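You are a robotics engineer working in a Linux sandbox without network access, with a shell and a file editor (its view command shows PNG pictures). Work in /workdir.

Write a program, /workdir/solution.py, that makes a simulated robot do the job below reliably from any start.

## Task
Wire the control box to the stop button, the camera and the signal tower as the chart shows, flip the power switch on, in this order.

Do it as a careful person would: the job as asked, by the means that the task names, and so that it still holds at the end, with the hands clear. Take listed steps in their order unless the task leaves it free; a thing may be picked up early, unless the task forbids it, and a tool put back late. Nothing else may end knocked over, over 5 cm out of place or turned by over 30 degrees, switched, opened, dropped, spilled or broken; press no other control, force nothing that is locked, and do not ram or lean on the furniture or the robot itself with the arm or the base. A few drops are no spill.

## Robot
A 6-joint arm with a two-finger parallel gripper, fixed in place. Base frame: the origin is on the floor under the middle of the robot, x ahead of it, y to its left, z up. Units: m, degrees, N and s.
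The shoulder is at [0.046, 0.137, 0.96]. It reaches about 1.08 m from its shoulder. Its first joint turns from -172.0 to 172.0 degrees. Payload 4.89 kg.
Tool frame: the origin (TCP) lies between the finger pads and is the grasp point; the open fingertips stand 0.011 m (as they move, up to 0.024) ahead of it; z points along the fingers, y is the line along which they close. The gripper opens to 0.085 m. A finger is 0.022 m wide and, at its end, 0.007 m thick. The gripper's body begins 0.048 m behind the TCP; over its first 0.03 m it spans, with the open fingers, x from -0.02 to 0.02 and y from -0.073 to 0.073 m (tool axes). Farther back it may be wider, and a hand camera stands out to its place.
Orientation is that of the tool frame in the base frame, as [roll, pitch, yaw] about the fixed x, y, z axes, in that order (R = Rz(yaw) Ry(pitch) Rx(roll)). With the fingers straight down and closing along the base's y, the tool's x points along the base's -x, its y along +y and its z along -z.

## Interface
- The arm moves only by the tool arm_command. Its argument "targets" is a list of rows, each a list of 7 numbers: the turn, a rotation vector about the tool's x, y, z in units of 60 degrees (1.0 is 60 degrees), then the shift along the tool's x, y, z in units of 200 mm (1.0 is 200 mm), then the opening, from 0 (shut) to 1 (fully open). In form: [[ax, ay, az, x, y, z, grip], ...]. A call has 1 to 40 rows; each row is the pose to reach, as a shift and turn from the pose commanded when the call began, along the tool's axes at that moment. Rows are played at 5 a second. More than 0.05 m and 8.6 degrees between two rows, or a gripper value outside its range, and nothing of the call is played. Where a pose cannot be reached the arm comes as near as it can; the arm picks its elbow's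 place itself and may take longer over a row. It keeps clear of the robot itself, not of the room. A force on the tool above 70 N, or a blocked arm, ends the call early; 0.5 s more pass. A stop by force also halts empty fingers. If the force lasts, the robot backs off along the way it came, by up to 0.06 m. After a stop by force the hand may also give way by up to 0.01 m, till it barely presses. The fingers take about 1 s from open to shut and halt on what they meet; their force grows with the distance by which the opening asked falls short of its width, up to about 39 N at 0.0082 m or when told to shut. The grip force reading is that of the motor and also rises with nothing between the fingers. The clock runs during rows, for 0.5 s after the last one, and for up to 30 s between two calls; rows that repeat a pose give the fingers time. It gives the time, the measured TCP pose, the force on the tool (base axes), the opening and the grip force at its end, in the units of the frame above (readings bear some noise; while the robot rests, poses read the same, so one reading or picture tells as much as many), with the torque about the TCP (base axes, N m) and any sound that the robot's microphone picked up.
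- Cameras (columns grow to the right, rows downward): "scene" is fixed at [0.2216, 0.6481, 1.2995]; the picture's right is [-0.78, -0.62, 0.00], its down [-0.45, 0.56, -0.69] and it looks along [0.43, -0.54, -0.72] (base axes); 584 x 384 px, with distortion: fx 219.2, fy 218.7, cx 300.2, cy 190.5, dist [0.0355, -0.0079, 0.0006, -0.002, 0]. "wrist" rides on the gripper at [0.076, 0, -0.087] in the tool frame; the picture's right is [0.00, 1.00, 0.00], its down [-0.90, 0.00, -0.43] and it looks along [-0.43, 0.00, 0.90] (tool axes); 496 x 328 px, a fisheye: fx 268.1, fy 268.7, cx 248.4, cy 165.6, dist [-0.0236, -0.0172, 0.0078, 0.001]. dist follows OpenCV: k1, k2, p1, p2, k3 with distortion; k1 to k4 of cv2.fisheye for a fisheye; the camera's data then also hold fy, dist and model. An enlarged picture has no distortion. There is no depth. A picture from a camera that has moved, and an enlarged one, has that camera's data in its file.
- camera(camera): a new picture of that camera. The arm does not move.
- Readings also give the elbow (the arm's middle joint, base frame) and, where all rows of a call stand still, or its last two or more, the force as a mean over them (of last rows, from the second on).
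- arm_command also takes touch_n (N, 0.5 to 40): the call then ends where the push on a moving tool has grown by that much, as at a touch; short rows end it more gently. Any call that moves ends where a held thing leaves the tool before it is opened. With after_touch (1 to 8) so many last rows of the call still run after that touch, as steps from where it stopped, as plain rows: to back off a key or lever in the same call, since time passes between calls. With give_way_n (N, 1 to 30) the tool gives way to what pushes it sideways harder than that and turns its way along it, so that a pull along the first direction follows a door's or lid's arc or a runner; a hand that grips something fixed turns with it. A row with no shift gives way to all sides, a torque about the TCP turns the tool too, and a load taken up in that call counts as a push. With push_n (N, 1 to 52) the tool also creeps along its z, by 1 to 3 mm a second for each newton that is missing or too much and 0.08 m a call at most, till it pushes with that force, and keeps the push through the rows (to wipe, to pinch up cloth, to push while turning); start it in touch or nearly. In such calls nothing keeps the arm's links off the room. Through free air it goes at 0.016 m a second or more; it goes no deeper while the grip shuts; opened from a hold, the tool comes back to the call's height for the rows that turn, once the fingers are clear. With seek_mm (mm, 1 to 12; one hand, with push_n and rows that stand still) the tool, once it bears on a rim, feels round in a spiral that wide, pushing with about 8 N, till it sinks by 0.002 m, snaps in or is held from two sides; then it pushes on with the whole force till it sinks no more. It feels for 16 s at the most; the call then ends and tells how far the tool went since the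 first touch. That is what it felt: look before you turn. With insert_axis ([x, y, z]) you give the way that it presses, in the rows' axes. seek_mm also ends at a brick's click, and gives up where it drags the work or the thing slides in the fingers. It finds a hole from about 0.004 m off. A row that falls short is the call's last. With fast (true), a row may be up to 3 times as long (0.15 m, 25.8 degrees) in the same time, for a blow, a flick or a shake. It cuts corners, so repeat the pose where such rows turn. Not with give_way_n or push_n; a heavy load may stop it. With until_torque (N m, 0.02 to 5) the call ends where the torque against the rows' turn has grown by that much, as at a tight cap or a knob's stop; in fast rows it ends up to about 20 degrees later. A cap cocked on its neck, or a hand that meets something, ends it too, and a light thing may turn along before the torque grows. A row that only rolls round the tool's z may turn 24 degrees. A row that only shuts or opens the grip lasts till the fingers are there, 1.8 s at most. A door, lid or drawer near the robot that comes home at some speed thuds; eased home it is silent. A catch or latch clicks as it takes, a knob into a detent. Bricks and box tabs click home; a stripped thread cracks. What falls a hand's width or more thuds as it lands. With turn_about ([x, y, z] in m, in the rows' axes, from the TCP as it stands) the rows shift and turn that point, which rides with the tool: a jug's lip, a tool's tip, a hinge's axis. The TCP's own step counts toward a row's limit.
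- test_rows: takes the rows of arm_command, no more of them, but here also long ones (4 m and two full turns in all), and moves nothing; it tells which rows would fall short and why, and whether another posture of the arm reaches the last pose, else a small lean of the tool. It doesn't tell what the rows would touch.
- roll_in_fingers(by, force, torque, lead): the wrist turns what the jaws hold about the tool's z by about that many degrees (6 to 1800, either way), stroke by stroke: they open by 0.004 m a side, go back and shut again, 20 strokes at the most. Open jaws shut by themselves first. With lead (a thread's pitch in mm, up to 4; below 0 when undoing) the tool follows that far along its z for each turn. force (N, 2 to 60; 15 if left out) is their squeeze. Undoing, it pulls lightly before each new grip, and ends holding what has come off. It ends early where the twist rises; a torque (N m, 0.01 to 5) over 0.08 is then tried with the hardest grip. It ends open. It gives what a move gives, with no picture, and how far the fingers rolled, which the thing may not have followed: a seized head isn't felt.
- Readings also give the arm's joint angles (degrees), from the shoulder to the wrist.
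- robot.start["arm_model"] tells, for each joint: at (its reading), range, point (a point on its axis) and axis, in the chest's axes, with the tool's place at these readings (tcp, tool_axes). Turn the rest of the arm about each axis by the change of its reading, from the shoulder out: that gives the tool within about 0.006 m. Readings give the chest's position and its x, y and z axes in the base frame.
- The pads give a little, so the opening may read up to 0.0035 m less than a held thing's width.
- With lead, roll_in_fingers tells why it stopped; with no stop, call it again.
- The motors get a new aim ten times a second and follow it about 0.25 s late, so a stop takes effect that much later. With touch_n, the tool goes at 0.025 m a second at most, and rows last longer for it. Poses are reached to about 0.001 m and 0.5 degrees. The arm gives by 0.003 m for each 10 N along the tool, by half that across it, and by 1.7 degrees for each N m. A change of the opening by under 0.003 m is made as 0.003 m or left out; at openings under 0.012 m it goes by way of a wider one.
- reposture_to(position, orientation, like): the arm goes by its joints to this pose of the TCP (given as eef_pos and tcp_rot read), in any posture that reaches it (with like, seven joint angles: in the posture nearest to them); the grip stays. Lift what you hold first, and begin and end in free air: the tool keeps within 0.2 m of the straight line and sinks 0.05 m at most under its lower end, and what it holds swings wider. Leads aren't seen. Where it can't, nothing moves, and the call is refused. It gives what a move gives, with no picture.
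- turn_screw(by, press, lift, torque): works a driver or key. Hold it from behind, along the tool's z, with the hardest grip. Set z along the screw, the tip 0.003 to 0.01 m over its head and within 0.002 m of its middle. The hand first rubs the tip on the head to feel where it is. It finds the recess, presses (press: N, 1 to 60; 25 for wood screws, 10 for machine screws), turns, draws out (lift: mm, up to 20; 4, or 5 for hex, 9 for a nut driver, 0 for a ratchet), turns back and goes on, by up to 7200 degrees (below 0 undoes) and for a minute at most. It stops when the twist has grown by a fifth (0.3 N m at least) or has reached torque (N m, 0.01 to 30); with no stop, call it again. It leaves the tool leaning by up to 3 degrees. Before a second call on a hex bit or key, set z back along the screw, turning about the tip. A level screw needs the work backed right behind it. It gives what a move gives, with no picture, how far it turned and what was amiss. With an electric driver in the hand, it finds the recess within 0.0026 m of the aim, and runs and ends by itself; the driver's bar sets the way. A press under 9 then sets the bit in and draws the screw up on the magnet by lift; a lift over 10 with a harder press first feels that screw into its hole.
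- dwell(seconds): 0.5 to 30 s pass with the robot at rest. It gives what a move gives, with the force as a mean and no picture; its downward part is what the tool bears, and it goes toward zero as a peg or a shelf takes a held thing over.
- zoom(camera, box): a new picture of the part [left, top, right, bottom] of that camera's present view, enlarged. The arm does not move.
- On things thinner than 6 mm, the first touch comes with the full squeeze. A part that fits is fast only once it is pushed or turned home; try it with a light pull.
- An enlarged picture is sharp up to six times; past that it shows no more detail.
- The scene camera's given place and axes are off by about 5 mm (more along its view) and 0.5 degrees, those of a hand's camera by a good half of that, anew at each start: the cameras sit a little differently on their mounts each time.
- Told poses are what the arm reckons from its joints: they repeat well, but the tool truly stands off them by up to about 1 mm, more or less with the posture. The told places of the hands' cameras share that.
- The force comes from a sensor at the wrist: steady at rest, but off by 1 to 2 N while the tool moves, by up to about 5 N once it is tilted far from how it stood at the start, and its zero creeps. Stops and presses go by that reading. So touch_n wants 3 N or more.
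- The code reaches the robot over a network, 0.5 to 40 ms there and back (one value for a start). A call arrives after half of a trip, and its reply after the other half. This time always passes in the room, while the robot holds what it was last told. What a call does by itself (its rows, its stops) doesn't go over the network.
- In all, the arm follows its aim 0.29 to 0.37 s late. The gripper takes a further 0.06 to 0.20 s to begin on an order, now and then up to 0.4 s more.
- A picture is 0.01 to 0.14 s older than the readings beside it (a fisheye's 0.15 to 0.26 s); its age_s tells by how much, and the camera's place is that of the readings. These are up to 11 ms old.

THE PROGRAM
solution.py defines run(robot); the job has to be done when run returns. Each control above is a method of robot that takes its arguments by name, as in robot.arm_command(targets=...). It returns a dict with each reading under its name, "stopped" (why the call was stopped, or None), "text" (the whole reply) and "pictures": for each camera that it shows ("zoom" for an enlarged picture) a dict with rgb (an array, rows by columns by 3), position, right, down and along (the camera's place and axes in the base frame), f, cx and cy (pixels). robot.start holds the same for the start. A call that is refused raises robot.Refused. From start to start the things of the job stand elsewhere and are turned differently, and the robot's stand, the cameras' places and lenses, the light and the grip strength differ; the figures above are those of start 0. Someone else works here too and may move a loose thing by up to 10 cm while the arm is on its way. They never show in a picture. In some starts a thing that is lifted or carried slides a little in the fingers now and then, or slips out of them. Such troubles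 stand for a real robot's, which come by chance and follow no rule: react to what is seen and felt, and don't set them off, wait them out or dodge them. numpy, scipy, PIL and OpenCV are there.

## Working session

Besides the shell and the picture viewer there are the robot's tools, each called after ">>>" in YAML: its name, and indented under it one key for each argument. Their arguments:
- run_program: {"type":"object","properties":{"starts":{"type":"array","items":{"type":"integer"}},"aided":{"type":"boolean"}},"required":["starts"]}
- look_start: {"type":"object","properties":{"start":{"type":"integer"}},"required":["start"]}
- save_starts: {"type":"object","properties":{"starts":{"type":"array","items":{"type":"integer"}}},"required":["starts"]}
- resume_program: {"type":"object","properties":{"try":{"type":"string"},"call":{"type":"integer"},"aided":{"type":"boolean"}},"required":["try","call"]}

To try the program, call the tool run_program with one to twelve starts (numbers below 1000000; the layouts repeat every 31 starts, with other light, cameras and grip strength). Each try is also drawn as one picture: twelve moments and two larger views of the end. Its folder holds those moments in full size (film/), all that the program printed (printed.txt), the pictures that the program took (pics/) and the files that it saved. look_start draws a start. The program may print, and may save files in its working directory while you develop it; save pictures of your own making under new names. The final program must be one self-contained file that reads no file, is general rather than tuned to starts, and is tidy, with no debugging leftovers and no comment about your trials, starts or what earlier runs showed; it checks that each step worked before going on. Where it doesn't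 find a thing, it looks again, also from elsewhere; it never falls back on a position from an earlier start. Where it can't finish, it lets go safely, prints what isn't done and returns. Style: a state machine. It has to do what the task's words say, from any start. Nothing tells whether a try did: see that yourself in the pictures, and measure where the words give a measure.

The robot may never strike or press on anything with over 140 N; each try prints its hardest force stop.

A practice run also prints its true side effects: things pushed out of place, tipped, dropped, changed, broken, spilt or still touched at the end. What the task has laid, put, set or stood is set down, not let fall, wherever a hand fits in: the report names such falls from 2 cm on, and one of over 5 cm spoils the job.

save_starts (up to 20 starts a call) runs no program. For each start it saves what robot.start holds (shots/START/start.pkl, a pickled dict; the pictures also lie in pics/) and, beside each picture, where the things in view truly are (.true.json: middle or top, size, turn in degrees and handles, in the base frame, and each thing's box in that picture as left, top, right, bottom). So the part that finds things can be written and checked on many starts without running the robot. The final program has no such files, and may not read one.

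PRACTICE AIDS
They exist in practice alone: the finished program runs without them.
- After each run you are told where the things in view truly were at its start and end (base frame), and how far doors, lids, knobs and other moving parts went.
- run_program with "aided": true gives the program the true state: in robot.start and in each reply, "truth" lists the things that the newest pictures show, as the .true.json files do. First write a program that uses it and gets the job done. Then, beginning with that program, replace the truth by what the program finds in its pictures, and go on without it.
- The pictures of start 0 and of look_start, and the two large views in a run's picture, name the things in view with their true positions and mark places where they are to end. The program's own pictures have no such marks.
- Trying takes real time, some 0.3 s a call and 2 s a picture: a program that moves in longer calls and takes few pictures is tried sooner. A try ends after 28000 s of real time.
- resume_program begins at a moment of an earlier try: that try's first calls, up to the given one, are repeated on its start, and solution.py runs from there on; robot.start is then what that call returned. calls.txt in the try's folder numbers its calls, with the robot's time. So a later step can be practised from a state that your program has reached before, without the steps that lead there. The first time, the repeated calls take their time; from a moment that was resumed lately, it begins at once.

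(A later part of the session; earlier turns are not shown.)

```bash
cd /workdir && cat dev/p1_base.py dev/p2_arm.py
```

```text
"""Wire the control box to the stop button, the camera and the signal tower, then switch it on.

The job is a state machine (class Job). Most places are given in the rig frame: its origin is on
the table, on the line of the devices' front faces, in front of the power switch; x runs along the
row of devices from the stop button to the tower, y points into the sockets and z up.
Lengths are in metres and angles in degrees.
"""
from collections import Counter, namedtuple
from dataclasses import dataclass, replace
from functools import lru_cache
from itertools import chain, product

import cv2
import numpy as np
from scipy import ndimage
from scipy.optimize import least_squares
from scipy.spatial.transform import Rotation

X, Y, Z = np.eye(3)

# The chart: each lead with its two sockets, left to right, in the order of the job.
WIRING = {"red": ("OUT", "STOP"), "blue": ("CAM", "NET"), "yellow": ("LAMP", "IN")}

# The devices' build. The sockets are searched for around these places, and then measured.
SOCKET_X = {"OUT": -0.265, "STOP": -0.140, "AUX": -0.090, "CAM": -0.040, "LAMP": 0.010,
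            "NET": 0.140, "IN": 0.265}
SOCKET_Z = 0.040
ROCKER = np.array([0.0, 0.037, 0.079])
DEVICES = np.array([
    [[-0.300, 0.000, 0.0], [-0.230, 0.070, 0.072]],      # stop button
    [[-0.286, 0.014, 0.0], [-0.244, 0.056, 0.105]],      # its mushroom
    [[-0.175, 0.000, 0.0], [0.045, 0.075, 0.072]],       # control box
    [[-0.014, 0.028, 0.0], [0.014, 0.046, 0.083]],       # its rocker
    [[0.107, 0.000, 0.0], [0.173, 0.066, 0.072]],        # camera
    [[0.099, 0.018, 0.095], [0.181, 0.046, 0.123]],      # its head
    [[0.232, 0.000, 0.0], [0.298, 0.066, 0.072]],        # signal tower
    [[0.242, 0.010, 0.0], [0.288, 0.056, 0.187]],        # its lamps
])
TABS = np.array([[[x - 0.010, -0.020, 0.0], [x + 0.010, 0.0, 0.005]]
                 for x in (-0.265, -0.065, 0.140, 0.265)])


class Setback(Exception):
    """A step did not work out; the job goes on from a safe state."""


def unit(v):
    return v / np.linalg.norm(v, axis=-1, keepdims=True)


def wrap(angle):
    return (angle + 180.0) % 360.0 - 180.0


def level(heading):
    """The level unit vector with this heading."""
    return np.array([np.cos(np.radians(heading)), np.sin(np.radians(heading)), 0.0])


def heading_of(v):
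    return float(np.degrees(np.arctan2(v[1], v[0])))


def turn(heading=0.0, pitch=0.0, roll=0.0):
    """Axes of a thing whose x points along the heading, raised by pitch and rolled about itself."""
    return Rotation.from_euler("xyz", [roll, -pitch, heading], degrees=True).as_matrix()


def corners(box):
    return np.array(list(product(*np.transpose(box))))


@dataclass(frozen=True)
class Frame:
    """A level frame, given in the base frame."""
    origin: np.ndarray
    yaw: float

    @property
    def axes(self):
        return turn(self.yaw)

    def to_base(self, points):
        return np.asarray(points) @ self.axes.T + self.origin

    def from_base(self, points):
        return (np.asarray(points) - self.origin) @ self.axes


BASE = Frame(np.zeros(3), 0.0)


# ---------------------------------------------------------------------------------- pictures

class View:
    """A picture with its camera, placed in some frame."""

    def __init__(self, picture, frame=BASE, mount=np.zeros(6)):
        """mount: shift and rotation vector, in the camera's axes, that correct its told pose."""
        self.picture = picture
        self.rgb = np.ascontiguousarray(picture["rgb"])
        told = np.column_stack([picture["right"], picture["down"], picture["along"]])
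        self.position = frame.from_base(picture["position"] + told @ mount[:3])
        self.axes = frame.axes.T @ told @ Rotation.from_rotvec(mount[3:]).as_matrix()
        self.focal = np.array([picture["f"], picture.get("fy", picture["f"])])
        self.centre = np.array([picture["cx"], picture["cy"]])
        self.dist = np.asarray(picture.get("dist", np.zeros(5)), float)
        self.fisheye = picture.get("model") == "fisheye"

    def project(self, points):
        """Pixels of points (any shape that ends in 3); far outside for points behind the camera."""
        x, y, z = np.moveaxis((np.asarray(points) - self.position) @ self.axes, -1, 0)
        if self.fisheye:
            radius = np.maximum(np.hypot(x, y), 1e-9)
            angle = np.minimum(np.arctan2(radius, z), 1.5)
            scale = angle * np.polyval([*self.dist[3::-1], 1.0], angle ** 2) / radius
            u, v = x * scale, y * scale
        else:
            k1, k2, p1, p2, k3 = self.dist
            u, v = x / np.maximum(z, 1e-6), y / np.maximum(z, 1e-6)
            r2 = np.minimum(u * u + v * v, 4.0)
            scale = 1 + k1 * r2 + k2 * r2 ** 2 + k3 * r2 ** 3
            u, v = (u * scale + 2 * p1 * u * v + p2 * (r2 + 2 * u * u),
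                    v * scale + 2 * p2 * u * v + p1 * (r2 + 2 * v * v))
        return np.clip(np.stack([u, v], -1) * self.focal + self.centre, -1e4, 1e4)

    def grain(self, point):
        """The size of a pixel at a point."""
        return np.linalg.norm(point - self.position) / self.focal[0]

    def rays(self, pixels):
        flat = ((np.asarray(pixels, float) - self.centre) / self.focal).reshape(1, -1, 2)
        undistort = cv2.fisheye.undistortPoints if self.fisheye else cv2.undistortPoints
        flat = undistort(flat, np.eye(3), self.dist).reshape(-1, 2)
        return unit(np.column_stack([flat, np.ones(len(flat))]) @ self.axes.T)

    def shows(self, points, margin=2):
        pixels = self.project(points)
        size = np.array(self.rgb.shape[1::-1])
        return np.all((pixels >= margin) & (pixels < size - 1 - margin), axis=-1)

    def sample(self, points, image=None):
        """The picture, or an image of its size, read at a grid (rows, columns, 3) of points."""
        pixels = self.project(points).astype(np.float32)
        image = self.rgb if image is None else image
        return cv2.remap(image.astype(np.float32), pixels[..., 0], pixels[..., 1], cv2.INTER_LINEAR)

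    def shadow(self, solids, grow=0):
        """Mask of the pixels covered by convex solids, each given by its corners."""
        mask = np.zeros(self.rgb.shape[:2], np.uint8)
        for solid in solids:
            middles = (solid[:, None] + solid[None]).reshape(-1, 3) / 2
            cv2.fillConvexPoly(mask, cv2.convexHull(np.int32(self.project(middles).round())), 1)
        return cv2.dilate(mask, np.ones((2 * grow + 1,) * 2, np.uint8)) > 0


def plane(origin, across, up, xs, ys):
    """A grid of points: one column for each of xs, one row for each of ys."""
    return origin + np.asarray(xs)[None, :, None] * across + np.asarray(ys)[:, None, None] * up


# ------------------------------------------------------------------------------ finding the rig

RIG_MARKS = [("red", (-0.265, 0.035, 0.097)), ("yellow", (-0.265, 0.030, 0.042)),
             ("green", (0.000, 0.037, 0.078)), ("green", (0.265, 0.033, 0.117)),
             ("yellow", (0.265, 0.033, 0.142)), ("red", (0.265, 0.033, 0.168))]
RIG_FACES = ([("yellow", (x, *yz)) for x in (-0.288, -0.242) for yz in ((0.0, 0.03), (0.01, 0.07))]
             + [("pale", (x, 0.02, 0.07)) for x in (-0.16, -0.12, -0.08, -0.04, 0.03)]
             + [("dark", (x, 0.01, 0.05)) for x in (0.12, 0.14, 0.16)]
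             + [("pale", (x, 0.005, 0.065)) for x in (0.242, 0.288)])


def paint_masks(rgb):
    """Where the picture shows each of the devices' paints."""
    hue, saturation, value = np.moveaxis(cv2.cvtColor(rgb, cv2.COLOR_RGB2HSV).astype(int), -1, 0)
    bright = np.percentile(value, 97)
    vivid = (saturation > 125) & (value > 0.25 * bright)
    return {"red": vivid & ((hue < 8) | (hue > 172)),
            "yellow": vivid & (hue > 13) & (hue < 35),
            "green": (saturation > 80) & (value > 0.18 * bright) & (hue > 48) & (hue < 84),
            "pale": (saturation < 85) & (value > 0.5 * bright),
            "dark": value < 0.36 * bright}


def blob_centres(mask, most=40):
    _, _, stats, centres = cv2.connectedComponentsWithStats(mask.astype(np.uint8), connectivity=4)
    area, extent = stats[1:, 4], stats[1:, 2:4].max(axis=1)
    compact = np.flatnonzero((area >= 3) & (area > 0.2 * extent ** 2))
    return centres[1:][compact[np.argsort(-area[compact])][:most]]


def frames_through(view, ray_a, mark_a, ray_b, mark_b):
    """The level frames that put two marks on their two rays."""
    if max(ray_a[2], ray_b[2]) > -0.08:
        return
    slope_a, slope_b = ray_a / -ray_a[2], ray_b / -ray_b[2]
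    spread, offset = (slope_b - slope_a)[:2], (slope_a * mark_a[2] - slope_b * mark_b[2])[:2]
    apart = (mark_b - mark_a)[:2]
    powers = [spread @ spread, 2 * spread @ offset, offset @ offset - apart @ apart]
    for height in np.roots(powers):
        if np.isreal(height) and 0.2 < height.real < 1.2:
            yaw = heading_of(spread * height.real + offset) - heading_of(apart)
            place = view.position + slope_a * (height.real - mark_a[2])
            yield Frame(place - turn(yaw) @ mark_a, yaw)


def find_rig(picture):
    """The rig frame from the coloured parts of the devices, or None if they are not in view."""
    view = View(picture)
    masks = paint_masks(view.rgb)
    blobs = {paint: blob_centres(masks[paint]) for paint in ("red", "yellow", "green")}
    if not all(len(found) for found in blobs.values()):
        return None
    rays = {paint: view.rays(found) for paint, found in blobs.items()}
    near = {paint: ndimage.binary_dilation(mask) for paint, mask in masks.items()}
    probes = RIG_MARKS + RIG_FACES
    places = np.array([place for _, place in probes])

    def agreement(frame):
        points = frame.to_base(places)
        if not 0.4 < frame.origin[2] < 1.1 or np.linalg.norm(frame.origin[:2]) > 1.4:
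            return 0.0
        hits = [shown and near[paint][v, u] for (paint, _), shown, (u, v)
                in zip(probes, view.shows(points), view.project(points).round().astype(int))]
        return (np.mean(hits[:len(RIG_MARKS)]) + np.mean(hits[len(RIG_MARKS):])) / 2

    guesses = [frame for a, b in ((0, 3), (0, 2), (1, 3), (1, 5))
               for ray_a, ray_b in product(rays[probes[a][0]], rays[probes[b][0]])
               for frame in frames_through(view, ray_a, places[a], ray_b, places[b])]
    best = max(guesses, key=agreement, default=None)
    if best is None or agreement(best) < 0.72:
        return None

    def misses(state):
        pixels = view.project(Frame(state[:3], state[3]).to_base(places[:len(RIG_MARKS)]))
        nearest = [blobs[paint][np.argmin(np.linalg.norm(blobs[paint] - pixel, axis=1))]
                   for (paint, _), pixel in zip(RIG_MARKS, pixels)]
        return np.ravel(pixels - nearest)

    state = least_squares(misses, [*best.origin, best.yaw], loss="cauchy", f_scale=1.5,
                          x_scale=[0.01, 0.01, 0.01, 1.0]).x
    return Frame(state[:3], wrap(state[3]))


# ------------------------------------------------------------------------------------ the arm
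# The hand's axes: x ahead (away from its camera), y the closing line, z back along the fingers.

TOOL_TO_HAND = np.diag([-1.0, 1.0, -1.0])
FULL_OPENING = 0.085
FINGER_REACH = 0.0244
FINGER_HALF_WIDTH = 0.011
CAMERA_PLACE = np.array([-0.076, 0.0, 0.087])
CAMERA_LINE = unit(np.array([0.43, 0.0, -0.90]))


class OutOfReach(Setback):
    pass


@dataclass(frozen=True)
class Pose:
    """The TCP's place and the hand's attitude: tilt swings the fingers ahead, lean to the left."""
    position: np.ndarray
    heading: float
    tilt: float = 0.0
    lean: float = 0.0

    @property
    def axes(self):
        return turn(self.heading, 0.0, self.lean) @ turn(0.0, self.tilt)

    @classmethod
    def from_axes(cls, position, axes):
        heading, lean, dip = Rotation.from_matrix(axes).as_euler("ZXY", degrees=True)
        return cls(position, heading, -dip, lean)

    @classmethod
    def putting(cls, hand_point, at, heading, tilt=0.0, lean=0.0):
        """The pose that brings a point given in the hand's axes to a place."""
        pose = cls(np.asarray(at, float), heading, tilt, lean)
        return pose.shifted(-pose.axes @ hand_point)

    @classmethod
    def looking(cls, at, distance, heading, tilt):
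        return cls.putting(CAMERA_PLACE + distance * CAMERA_LINE, at, heading, tilt)

    @property
    def lowest(self):
        """The height of the lowest edge of the shut fingertips."""
        edges = [(side * FINGER_HALF_WIDTH, 0.0, -FINGER_REACH) for side in (-1, 1)]
        return self.place(edges)[:, 2].min()

    def shifted(self, by):
        return replace(self, position=self.position + by)

    def raised_to(self, height):
        return self.shifted(Z * max(0.0, height - self.position[2]))

    def place(self, hand_points):
        return np.asarray(hand_points) @ self.axes.T + self.position

    def towards(self, other, share):
        """The pose part of the way to another; headings are taken as they are, unwrapped."""
        pairs = zip(vars(self).values(), vars(other).values())
        return Pose(*(a + (b - a) * share for a, b in pairs))


HAND = Pose(np.zeros(3), 0.0)


def finger_outline(opening, side):
    """Convex solids, in the hand's axes, that hold one finger and its links."""
    inner = opening / 2
    tip = -FINGER_REACH + 0.013 * (opening / FULL_OPENING) ** 2.5
    stations = [(0.011, inner, inner + 0.008, tip),
                (0.012, inner, inner + 0.016, tip + 0.020),
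                (0.016, inner, inner + 0.020, tip + 0.036),
                (0.020, 0.0, inner + 0.033, tip + 0.050),
                (0.020, 0.0, 0.062 + 0.13 * opening, 0.070),
                (0.020, 0.0, 0.055, 0.095)]
    rings = [np.array([(x, side * y, z) for x in (-half, half) for y in (near, far)])
             for half, near, far, z in stations]
    return [np.vstack(pair) for pair in zip(rings, rings[1:])]


@lru_cache(maxsize=64)
def hand_balls(opening):
    """Centres (hand's axes) and radii of balls that trace the hand and its camera."""
    slices = [cut for side in (-1, 1) for solid in finger_outline(opening, side)
              for cut in np.linspace(solid[:4], solid[4:], 2 + int(np.ptp(solid[:, 2]) / 0.005))]
    backs = [np.linspace(cut[1], cut[3], 5)[1:-1] for cut in slices]
    balls = [(*point, 0.0) for point in np.vstack(slices + backs)]
    balls += [(0.0, 0.0, z, 0.040) for z in (0.112, 0.14, 0.17, 0.20)] + [(0.0, 0.0, 0.24, 0.055)]
    balls += [(-0.080, y, 0.096, 0.025) for y in (-0.01, 0.01)] + [(-0.055, 0.0, 0.125, 0.02)]
    balls = np.array(balls)
    return balls[:, :3], balls[:, 3]


def clearance(pose, opening, boxes):
    """The least gap between the hand and boxes that lie square to the frame."""
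    centres, radii = hand_balls(opening)
    points = pose.place(centres)[:, None]
    beyond = np.maximum(boxes[:, 0] - points, points - boxes[:, 1])
    gaps = np.linalg.norm(np.maximum(beyond, 0), axis=2) + np.minimum(beyond.max(axis=2), 0)
    return float((gaps - radii[:, None]).min())


class Arm:
    """Moves the hand through poses given in self.frame, and keeps track of what was commanded."""

    def __init__(self, robot):
        self.robot = robot
        self.frame = BASE
        self.reply = robot.start
        self.sounds = []
        self.opening = min(robot.start["gripper_width"], FULL_OPENING)
        self.commanded = self.reading()
        model = robot.start["arm_model"]
        points, axes = np.array(model["point"]), np.array(model["axis"])
        self.shoulder = np.array([*points[0, :2], points[1, 2]]) + robot.start["chest position"]
        self.arm_length = sum(np.linalg.norm(np.cross(points[a] - points[b], axes[1]))
                              for a, b in ((3, 1), (4, 3)))
        self.wrist_link = abs((points[6] - points[5]) @ axes[5])
        self.wrist_offset = (points[6] - points[0]) @ axes[1]
        self.wrist_to_tcp = abs((model["tcp"] - points[5]) @ axes[6])

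    def reading(self):
        axes = Rotation.from_euler("xyz", self.reply["tcp_rot"], degrees=True).as_matrix()
        return np.array(self.reply["eef_pos"]), axes @ TOOL_TO_HAND

    def in_frame(self, position, axes):
        return Pose.from_axes(self.frame.from_base(position), self.frame.axes.T @ axes)

    @property
    def pose(self):
        return self.in_frame(*self.commanded)

    @property
    def measured(self):
        return self.in_frame(*self.reading())

    @property
    def force(self):
        return np.array(self.reply.get("mean force", self.reply["wrist_force"])) @ self.frame.axes

    @property
    def width(self):
        return self.reply["gripper_width"]

    def heard(self, sound):
        return any(sound in heard for heard in self.sounds)

    def posture(self, pose):
        """The first joint's angle, the last one's, and how much farther the arm could stretch."""
        ahead, _, up = (self.frame.axes @ pose.axes).T
        wrist = self.frame.to_base(pose.position) + up * self.wrist_to_tcp - self.shoulder
        radius = max(np.hypot(*wrist[:2]), 0.2)
        swing = heading_of(wrist) - np.degrees(np.arcsin(self.wrist_offset / radius))
        sideways = level(swing + 90.0)
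        outward = unit(np.cross(sideways, up))
        stretch = np.linalg.norm(wrist - self.wrist_link * outward - self.wrist_offset * sideways)
        roll = np.degrees(np.arctan2(np.cross(ahead, outward) @ up, ahead @ outward))
        return swing, roll, self.arm_length - stretch if stretch > 0.17 else 0.0

    def reaches(self, pose, spare=0.010):
        _, roll, left = self.posture(pose)
        return abs(roll) < 171.0 and left > spare

    def way(self, waypoints, step):
        """The poses of the rows through the waypoints; the hand turns as its last joint allows."""
        poses = [self.pose]
        for goal in waypoints:
            here = poses[-1]
            (swing_a, roll_a, _), (swing_b, roll_b, _) = self.posture(here), self.posture(goal)
            rough = here.heading + wrap(swing_b - swing_a) - (roll_b - roll_a)
            goal = replace(goal, heading=rough + wrap(goal.heading - rough))
            angle = (np.hypot(goal.heading - here.heading, goal.tilt - here.tilt)
                     + abs(goal.lean - here.lean))
            length = np.linalg.norm(goal.position - here.position)
            count = int(max(1, np.ceil(length / step), np.ceil(angle / min(7.5, 500 * step))))
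            poses += [here.towards(goal, (k + 1) / count) for k in range(count)]
        return poses[1:]

    def move(self, *waypoints, opening=None, step=0.04, rest=0, touch=None):
        """Goes through the waypoints, then rests for some rows. Tells whether a touch ended it."""
        if opening is not None:
            self.opening = float(np.clip(opening, 0.0, FULL_OPENING))
        poses = self.way(waypoints or [self.pose], step)
        poses += poses[-1:] * rest
        while poses:
            first = self.pose
            turned = np.cumsum(np.abs(wrap(np.diff([pose.heading for pose in [first] + poses]))))
            count = min(40, np.searchsorted(turned, 140.0))
            if self.play(poses[:count], touch):
                return True
            poses = poses[count:]
        return False

    def play(self, poses, touch):
        """One call of arm_command."""
        start, start_axes = self.commanded
        tool = start_axes @ TOOL_TO_HAND
        goals = [(self.frame.to_base(pose.position), self.frame.axes @ pose.axes) for pose in poses]
        rows = [[*Rotation.from_matrix(tool.T @ axes @ TOOL_TO_HAND).as_rotvec(degrees=True) / 60.0,
                 *tool.T @ (position - start) / 0.2, self.opening / FULL_OPENING]
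                for position, axes in goals]
        options = {"touch_n": touch} if touch else {}
        self.reply = self.robot.arm_command(targets=np.array(rows).tolist(), **options)
        self.sounds.append(str(self.reply.get("heard", "")))
        stop = self.reply["stopped"] or ""
        if "as much as was asked" in stop:
            self.commanded = self.nearest_on([self.commanded] + goals)
            return True
        if stop or "out of reach" in self.reply["text"]:
            self.commanded = self.reading()
            raise Setback(stop) if stop else OutOfReach("a pose was out of reach")
        self.commanded = goals[-1]
        return False

    def nearest_on(self, goals):
        """The pose on the line through the goals that is nearest to the measured one."""
        position, axes = self.reading()
        best = (np.inf, position, axes)
        for (a, a_axes), (b, b_axes) in zip(goals, goals[1:]):
            share = np.clip((position - a) @ (b - a) / max((b - a) @ (b - a), 1e-12), 0.0, 1.0)
            between = a_axes @ Rotation.from_rotvec(
                Rotation.from_matrix(a_axes.T @ b_axes).as_rotvec() * share).as_matrix()
            miss = (np.linalg.norm(a + (b - a) * share - position)
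                    + 0.05 * np.linalg.norm(between - axes))
            if miss < best[0]:
                best = (miss, a + (b - a) * share, between)
        return best[1:]

    def go(self, *waypoints, **options):
        """A move through free air that ends at rest, and is checked against the readings."""
        if self.move(*waypoints, rest=2, **options):
            raise Setback("something holds the hand back")
        (aim, aim_axes), (position, axes) = self.commanded, self.reading()
        if np.linalg.norm(aim - position) > 0.0025 or np.linalg.norm(aim_axes - axes) > 0.025:
            goal = self.pose
            self.commanded = position, axes
            self.move(goal, rest=2, step=0.01)

    def set_opening(self, opening):
        self.move(opening=opening, rest=3)
```

```bash
cd /workdir && cat dev/p3_sockets.py dev/p4_leads.py
```

```text
# ---------------------------------------------------------------------------------- sockets

FACE_GRAIN = 0.00025
MOUNT_SPREAD = np.array([0.003, 0.003, 0.005, 0.005, 0.005, 0.005])
Sighting = namedtuple("Sighting", "socket picture pixel")


def socket_pattern(socket, blur):
    """How a socket looks on its face: a dark hole, or on the black camera a bright rim."""
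    x, z = np.meshgrid(*(np.arange(-n, n + 1) * FACE_GRAIN for n in (40, 30)))
    if socket in WIRING["blue"]:
        beyond = np.maximum(abs(x) - 0.0062, abs(z) - 0.0043)
    else:
        beyond = np.hypot(x, z) - 0.0032
    pattern = (beyond > 0) & (beyond < 0.0009) if socket == "NET" else beyond > 0
    return cv2.GaussianBlur(pattern.astype(np.float32), (0, 0), blur / FACE_GRAIN)


def peak_of(scores):
    """The row, column (both finer than a cell) and height of the peak, or None at the border."""
    row, column = np.unravel_index(np.argmax(scores), scores.shape)
    if not (0 < row < scores.shape[0] - 1 and 0 < column < scores.shape[1] - 1):
        return None
    fine = [(c - a) / (2 * (2 * b - a - c) + 1e-12) for a, b, c
            in (scores[row - 1:row + 2, column], scores[row, column - 1:column + 2])]
    return row + fine[0], column + fine[1], scores[row, column]


def sight_socket(view, socket, near, span):
    """Where on the face the view shows this socket, within span of a guess; else None."""
    ray = near - view.position
    if not view.shows(near, 12) or unit(ray)[1] < 0.45 or np.linalg.norm(ray) > 0.36:
        return None
    cells = int(span / FACE_GRAIN)
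    grid = plane(near, X, Z, *(np.arange(-n - cells, n + cells + 1) * FACE_GRAIN for n in (40, 30)))
    blur = max(0.0003, 0.7 * np.linalg.norm(ray) / view.focal[0])
    face = cv2.GaussianBlur(view.sample(grid)[..., 1], (0, 0), 1.0)
    peak = peak_of(cv2.matchTemplate(face, socket_pattern(socket, blur), cv2.TM_CCOEFF_NORMED))
    if peak is None or peak[2] < (0.55 if socket == "NET" else 0.8):
        return None
    return near + ((peak[1] - cells) * X + (peak[0] - cells) * Z) * FACE_GRAIN


class Survey:
    """Fits the rig frame, the sockets and the hand camera's mount to pictures of the sockets."""

    def __init__(self, rough):
        self.rough = self.frame = rough
        self.mount = np.zeros(6)
        self.sockets = {name: np.array([x, 0.0, SOCKET_Z]) for name, x in SOCKET_X.items()}
        self.built = np.array(list(self.sockets.values()))
        self.pictures, self.sightings = [], []
        self.table_height = None

    def view(self, picture):
        return View(picture, self.frame, self.mount)

    def sight(self, span):
        self.sightings = []
        for picture, (name, near) in product(self.pictures, self.sockets.items()):
            view = self.view(picture)
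            place = sight_socket(view, name, near, span)
            if place is not None:
                self.sightings.append(Sighting(name, picture, view.project(place)))

    def add(self, picture):
        self.pictures.append(picture)
        for span in (0.016, 0.004):
            self.sight(span)
            self.fit()

    def fit(self):
        names = list(self.sockets)

        def misses(state):
            frame, mount = Frame(state[:3], state[3]), state[4:10]
            sockets = state[10:].reshape(-1, 3)
            views = {id(picture): View(picture, frame, mount) for picture in self.pictures}
            seen = [(views[id(s.picture)].project(sockets[names.index(s.socket)]) - s.pixel) / 0.4
                    for s in self.sightings]
            felt = 0.0 if self.table_height is None else (state[2] - self.table_height) / 0.0004
            return np.hstack([*seen, felt, (state[:3] - self.rough.origin) / 0.03,
                              (state[3] - self.rough.yaw) / 3.0, mount / MOUNT_SPREAD,
                              np.ravel((sockets - self.built) / [0.003, 0.0005, 0.0005])])

        start = np.hstack([self.frame.origin, self.frame.yaw, self.mount, *self.sockets.values()])
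        scale = np.full(len(start), 0.001)
        scale[3] = 0.1
        state = least_squares(misses, start, x_scale=scale, loss="soft_l1", f_scale=2.0,
                              max_nfev=25).x
        self.frame, self.mount = Frame(state[:3], state[3]), state[4:10]
        self.sockets = dict(zip(names, state[10:].reshape(-1, 3)))

    def seldom_seen(self):
        counted = [sighting.socket for sighting in self.sightings]
        return [name for name in self.sockets if counted.count(name) < 2]


# ------------------------------------------------------------------------------------ plugs
# A plug's axes: x towards its tip, z up; the origin is where the fingers take it.

TAIL, BODY_REAR, BODY_FRONT = -0.0215, -0.0115, 0.0185
CORD_RADIUS = 0.002


def ring(x, radius, count=16):
    angles = (np.arange(count) + 0.5) * 2 * np.pi / count
    return np.column_stack([np.full(count, x), radius * np.cos(angles), radius * np.sin(angles)])


@dataclass(frozen=True)
class PlugKind:
    width: float
    height: float
    pin: float
    round_pin: bool
    painted: np.ndarray

    @property
    def solids(self):
        """The coloured parts: body and boot."""
        return [self.painted, np.vstack([ring(BODY_REAR, 0.0042), ring(TAIL - 0.0004, 0.0030)])]


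BARREL_PLUG = PlugKind(0.0148, 0.0148, 0.009, True, np.vstack(
    [ring(BODY_REAR, 0.0072), ring(BODY_REAR + 0.0006, 0.0077), ring(0.0065, 0.0077)]))
FLAT_PLUG = PlugKind(0.016, 0.013, 0.013, False, np.vstack(
    [corners(np.array([[BODY_REAR, -0.008, -0.0065], [BODY_FRONT, 0.008, 0.0065]])
             + np.outer([1, -1], 1 - axis) * 0.0008) for axis in np.eye(3)]))

LeadKind = namedtuple("LeadKind", "plug cord_length hue saturation")
LEADS = {"red": LeadKind(BARREL_PLUG, 0.310, 2.0, 0.85),
         "blue": LeadKind(FLAT_PLUG, 0.362, 218.0, 0.62),
         "yellow": LeadKind(BARREL_PLUG, 0.420, 44.0, 0.85)}


@dataclass(frozen=True)
class Plug:
    colour: str
    position: np.ndarray
    axes: np.ndarray

    @classmethod
    def lying(cls, colour, place, heading):
        return cls(colour, np.array([*place[:2], LEADS[colour].plug.height / 2]), turn(heading))

    @classmethod
    def seated(cls, colour, socket):
        return cls(colour, socket - BODY_FRONT * Y, turn(90.0))

    @property
    def kind(self):
        return LEADS[self.colour].plug

    @property
    def heading(self):
        return heading_of(self.axes[:, 0])

    @property
    def pitch(self):
        return float(np.degrees(np.arcsin(self.axes[2, 0])))

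    @property
    def tip(self):
        return self.place(X * (BODY_FRONT + self.kind.pin))

    @property
    def box(self):
        """The box, square to the frame, that holds the plug."""
        half = self.kind.width / 2
        points = self.place(corners([[TAIL, -half, -half], [BODY_FRONT, half, half]]))
        return np.array([points.min(axis=0), points.max(axis=0)])

    @property
    def footprint(self):
        """Points all over the plug, its metal parts too."""
        half = self.kind.width / 2
        body = plane(0.0, X, Y, np.linspace(BODY_REAR, BODY_FRONT, 7), (-half, 0.0, half))
        return np.vstack([self.place(body.reshape(-1, 3)), self.tip])

    def place(self, points):
        return np.asarray(points) @ self.axes.T + self.position

    def nudged(self, change, pivot):
        """The plug shifted and turned (its own axes) about a point on its axis."""
        turned = Rotation.from_rotvec(change[3:], degrees=True).as_matrix()
        shift = change[:3] + pivot * (X - turned @ X)
        return Plug(self.colour, self.place(shift), self.axes @ turned)

    def carried(self, before, after):
        """Where the plug is once the hand that holds it has gone from one pose to another."""
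        turned = after.axes @ before.axes.T
        return Plug(self.colour, after.position + turned @ (self.position - before.position),
                    turned @ self.axes)


def lead_tints(rgb, neutral, evenly_lit=False):
    """How fully each pixel shows each lead's colour; neutral is the colour of the table top.

    evenly_lit: weighs the colour against the table's brightness, so that gloss does not pale it.
    """
    gains = np.float32(neutral.mean() / neutral)
    balanced = cv2.GaussianBlur(rgb.astype(np.float32), (0, 0), 0.6) * gains
    hue = cv2.cvtColor(balanced, cv2.COLOR_RGB2HSV)[..., 0]
    value = neutral.mean() if evenly_lit else balanced.max(axis=2)
    saturation = np.ptp(balanced, axis=2) / (value + 10.0)
    return {colour: (saturation / lead.saturation) ** 1.5 * (abs(wrap(hue - lead.hue)) < 21.0)
            for colour, lead in LEADS.items()}


def beyond_outline(pixels, solid_pixels):
    """How far pixels lie outside the convex hull of others; below zero inside it."""
    hull = cv2.convexHull(np.float32(solid_pixels), returnPoints=False).ravel()
    edges = solid_pixels[np.roll(hull, -1)] - solid_pixels[hull]
    normals = unit(edges[:, ::-1] * [1, -1] + 1e-12)
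    return (pixels @ normals.T - np.sum(solid_pixels[hull] * normals, axis=1)).max(axis=1)


PlugFit = namedtuple("PlugFit", "plug overlap")
# How far a plug may be from where it is expected: shifts along and turns about its own axes, and
# the point on its axis that it turns about.
Leeway = namedtuple("Leeway", "spread pivot")
LYING = Leeway([0.010, 0.010, 0.001, 3.0, 4.0, 15.0], 0.0)
HELD = Leeway([0.0015, 0.002, 0.0015, 0.1, 7.0, 0.1], 0.0)
SEATED = Leeway([0.004, 0.001, 0.0003, 1.0, 1.0, 1.0], 0.0)
HANGING = Leeway([0.003, 0.0007, 0.0007, 1.0, 15.0, 12.0], BODY_FRONT + 0.008)


def plug_mask(view, tint, guess):
    """The pixels of a plug's colour, glossy ones too, without cords and other thin things."""
    tint, value = cv2.GaussianBlur(tint, (0, 0), 1.0), cv2.blur(view.rgb, (3, 3)).max(axis=2)
    around = guess.place(corners([[-0.022, -0.016, 0.0], [0.022, 0.016, 0.0]]))
    own = (tint > 0.5) & view.shadow([around])
    if not own.any():
        return own
    full = np.percentile(tint[own], 80)
    bright = value > 0.9 * np.median(value[own & (tint >= full)])
    mask = ndimage.binary_fill_holes(tint > np.where(bright, 0.22, 0.6) * full)
    radius = (CORD_RADIUS + 0.00055) / view.grain(guess.place(TAIL * X))
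    return ndimage.distance_transform_edt(ndimage.distance_transform_edt(mask) <= radius) <= radius


def fit_plug(view, tints, guess, leeway, pads=()):
    """Fits a plug's outline to its colour in a picture, within about the leeway of a guess.

    pads: the solids that hold the plug; they mirror its colour, so the outline there is left out.
    """
    grain, solids = view.grain(guess.position), guess.kind.solids
    mask = plug_mask(view, tints[guess.colour], guess)
    unsure = view.shadow(pads, grow=int(0.002 / grain))
    foreign = [tint > 0.6 for colour, tint in tints.items() if colour != guess.colour]
    foreign = ndimage.binary_opening(np.any(foreign, axis=0), iterations=2)
    edge = (ndimage.binary_erosion(mask, border_value=1) ^ mask) & ~unsure
    beside_foreign = edge & ndimage.binary_dilation(foreign, iterations=4)
    if not pads and beside_foreign.sum() < 0.25 * edge.sum():
        edge &= ~beside_foreign
    pixels = np.argwhere(edge)[::2, ::-1].astype(float)

    def gaps(change, among):
        plug = guess.nudged(change * leeway.spread, leeway.pivot)
        beyond = [beyond_outline(among, view.project(plug.place(solid))) for solid in solids]
        return grain * (0.5 + np.min(beyond, axis=0))

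    def misses(change, among, tolerance):
        weight = np.sqrt(40.0 / len(among))
        return np.hstack([weight * np.arctan(gaps(change, among) / tolerance), change])

    change = np.zeros(6)
    for reach, tolerance in ((0.012, 0.005), (0.012, 0.002), (0.004, 0.001), (0.002, 0.0005)):
        near = pixels[gaps(change, pixels) < reach]
        if len(near) < 20:
            return PlugFit(guess, 0.0)
        change = least_squares(misses, change, args=(near, tolerance), max_nfev=20).x
    plug = guess.nudged(change * leeway.spread, leeway.pivot)
    outline = view.shadow([plug.place(solid) for solid in solids])
    judged = ndimage.binary_dilation(outline, iterations=int(0.003 / grain)) & ~foreign & ~unsure
    fit_plug.mask = mask  # dev
    both, either = (mask & outline)[judged].sum(), (mask | outline)[judged].sum()
    return PlugFit(plug, both / max(1, either))


# ---------------------------------------------------------------------------- the table top

TABLE = np.array([[-0.372, -0.294], [0.462, 0.080]])
MAP_GRAIN = 0.002
CORD_STEP = 0.005
MAP_POINTS = plane(Z * 0.005, X, Y, *(np.arange(low, high, MAP_GRAIN) for low, high in TABLE.T))


def plug_scores(paint, kind, heading):
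    """High where a map shows a plug's body with this heading: a cord behind it and none ahead."""
    cells = np.arange(-24, 25) * MAP_GRAIN
    along, across, _ = np.moveaxis(plane(0.0, X, Y, cells, cells) @ turn(heading), -1, 0)
    front = kind.painted[:, 0].max()
    body = (along > BODY_REAR) & (along < front)

    def weighed(*parts):
        weights = np.float32(sum(weight * part / part.sum() for weight, part in parts))
        return cv2.filter2D(np.float32(paint), -1, weights, borderType=cv2.BORDER_CONSTANT)

    sides = [weighed((1.0, body & (abs(across - side) < 0.0022))) for side in (-0.0045, 0.0045)]
    return np.minimum(*sides) + weighed(
        (0.4, (along > TAIL - 0.014) & (along < BODY_REAR - 0.003) & (abs(across) < 0.0022)),
        (-0.4, body & (abs(abs(across) - 0.013) < 0.003)),
        (-0.4, (along > front + 0.003) & (along < front + 0.024) & (abs(across) < 0.006)))


class TableMap:
    """What an overview shows of the leads: their loose plugs, and where their cords run."""

    def __init__(self, view, neutral, seated):
        """seated: for each socket, the plug that was put into it."""
        self.view = view
        self.tints = tints = lead_tints(view.rgb, neutral, evenly_lit=True)
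        self.seated = {socket: plug for socket, plug in seated.items() if self.shows(plug)}
        hidden = view.shadow([corners(box) for box in (*DEVICES, TABS[0])], grow=3)
        hidden |= view.shadow([corners(plug.box) for plug in self.seated.values()], grow=3)
        seen = view.shows(MAP_POINTS) & (view.sample(MAP_POINTS, hidden) < 0.5)
        self.paint = {colour: np.clip((view.sample(MAP_POINTS, tint) - 0.13) / 0.5, 0.0, 1.0) * seen
                      for colour, tint in tints.items()}
        self.plugs = {colour: self.find_plugs(colour) for colour in LEADS}

    def shows(self, plug):
        body = self.view.shadow([plug.place(plug.kind.painted)])
        return self.tints[plug.colour][body].mean() > 0.25

    def open_sockets(self, colour):
        return [socket for socket in WIRING[colour] if socket not in self.seated]

    def tint_at(self, colour, points):
        return self.view.sample(points[None], self.tints[colour])[0]

    def shade(self, colour, points):
        cells = (np.asarray(points)[..., :2] - TABLE[0]) / MAP_GRAIN
        return ndimage.map_coordinates(self.paint[colour], [cells[..., 1], cells[..., 0]], order=1)

    def find_plugs(self, colour):
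        """The lead's loose plugs, from left to right."""
        plugs, wanted = [], len(self.open_sockets(colour))
        if not wanted:
            return plugs
        headings = np.arange(0.0, 360.0, 10.0)
        scores = np.array([plug_scores(self.paint[colour], LEADS[colour].plug, heading)
                           for heading in headings])
        while len(plugs) < wanted and scores.max() > 0.85:
            index, *cell = np.unravel_index(np.argmax(scores), scores.shape)
            place = MAP_POINTS[tuple(cell)]
            ways = [Plug.lying(colour, place, headings[index] + flip) for flip in (0.0, 180.0)]
            lengths = [min(len(self.cord_from(way)), 12) for way in ways]
            log('   plug?', colour, np.round(place[:2], 3), headings[index], round(float(scores.max()), 2), lengths)  # dev
            if min(lengths) < 12:
                plugs.append(ways[np.argmax(lengths)])
            scores[:, np.linalg.norm(MAP_POINTS - place, axis=2) < 0.035] = 0.0
        return sorted(plugs, key=lambda plug: plug.position[0])

    def correct(self, plug):
        """Puts a plug that was measured from close by in the place of the nearest one."""
        plugs = self.plugs[plug.colour]
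        plugs[np.argmin([np.linalg.norm(old.position - plug.position) for old in plugs])] = plug

    def lost_end(self, colour):
        """A stand-in for a plug that is out of sight; it lies where its cord is last seen."""
        painted = self.paint[colour] > 0.5
        if not painted.any():
            raise Setback(f"the {colour} lead is not in sight")
        pieces, _ = ndimage.label(ndimage.binary_dilation(painted, iterations=4))
        cord = pieces == np.argmax(np.bincount(pieces[painted]))
        known = [plug for plug in (*self.plugs[colour], *self.seated.values())
                 if plug.colour == colour]
        away = np.linalg.norm(MAP_POINTS - (known[0].position if known else 0.0), axis=2)
        reached = front = cord & (away == away[cord].min())
        while front.any():
            end = MAP_POINTS[front][0]
            front = ndimage.binary_dilation(reached, mask=cord) & ~reached
            reached = reached | front
        near, last = (MAP_POINTS[painted & (np.linalg.norm(MAP_POINTS - end, axis=2) < radius)]
                      .mean(axis=0) for radius in (0.04, 0.014))
        return Plug.lying(colour, last - TAIL * unit(last - near + 1e-9), heading_of(last - near))

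    def cord_from(self, plug):
        """Points along the cord, from the plug's tail on, as far as it can be followed."""
        points, heading, lost = [plug.place(TAIL * X)], plug.heading + 180.0, 0
        bends = np.arange(-36.0, 37.0, 3.0)
        while len(points) * CORD_STEP < LEADS[plug.colour].cord_length and lost * CORD_STEP < 0.04:
            ways = np.array([level(heading + bend) for bend in bends])
            ahead = ways[:, None] * np.linspace(0.003, 0.014 + lost * CORD_STEP, 8)[:, None]
            shades = self.shade(plug.colour, points[-1] + ahead).mean(axis=1)
            heading += bends[np.argmax(shades - 0.1 * (bends / 36.0) ** 2)]
            points.append(points[-1] + CORD_STEP * level(heading))
            lost = 0 if self.shade(plug.colour, points[-1:])[0] > 0.2 else lost + 1
        return np.array(points[:len(points) - lost]) * [1, 1, 0] + CORD_RADIUS * Z

    def covered_by(self, colour):
        """The places on the table that a lead covers, also where it runs under another."""
        return np.vstack([MAP_POINTS[self.paint[colour] > 0.5],
                          *(plug.footprint for plug in self.plugs[colour]),
                          *(self.cord_from(plug) for plug in self.plugs[colour])])
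```

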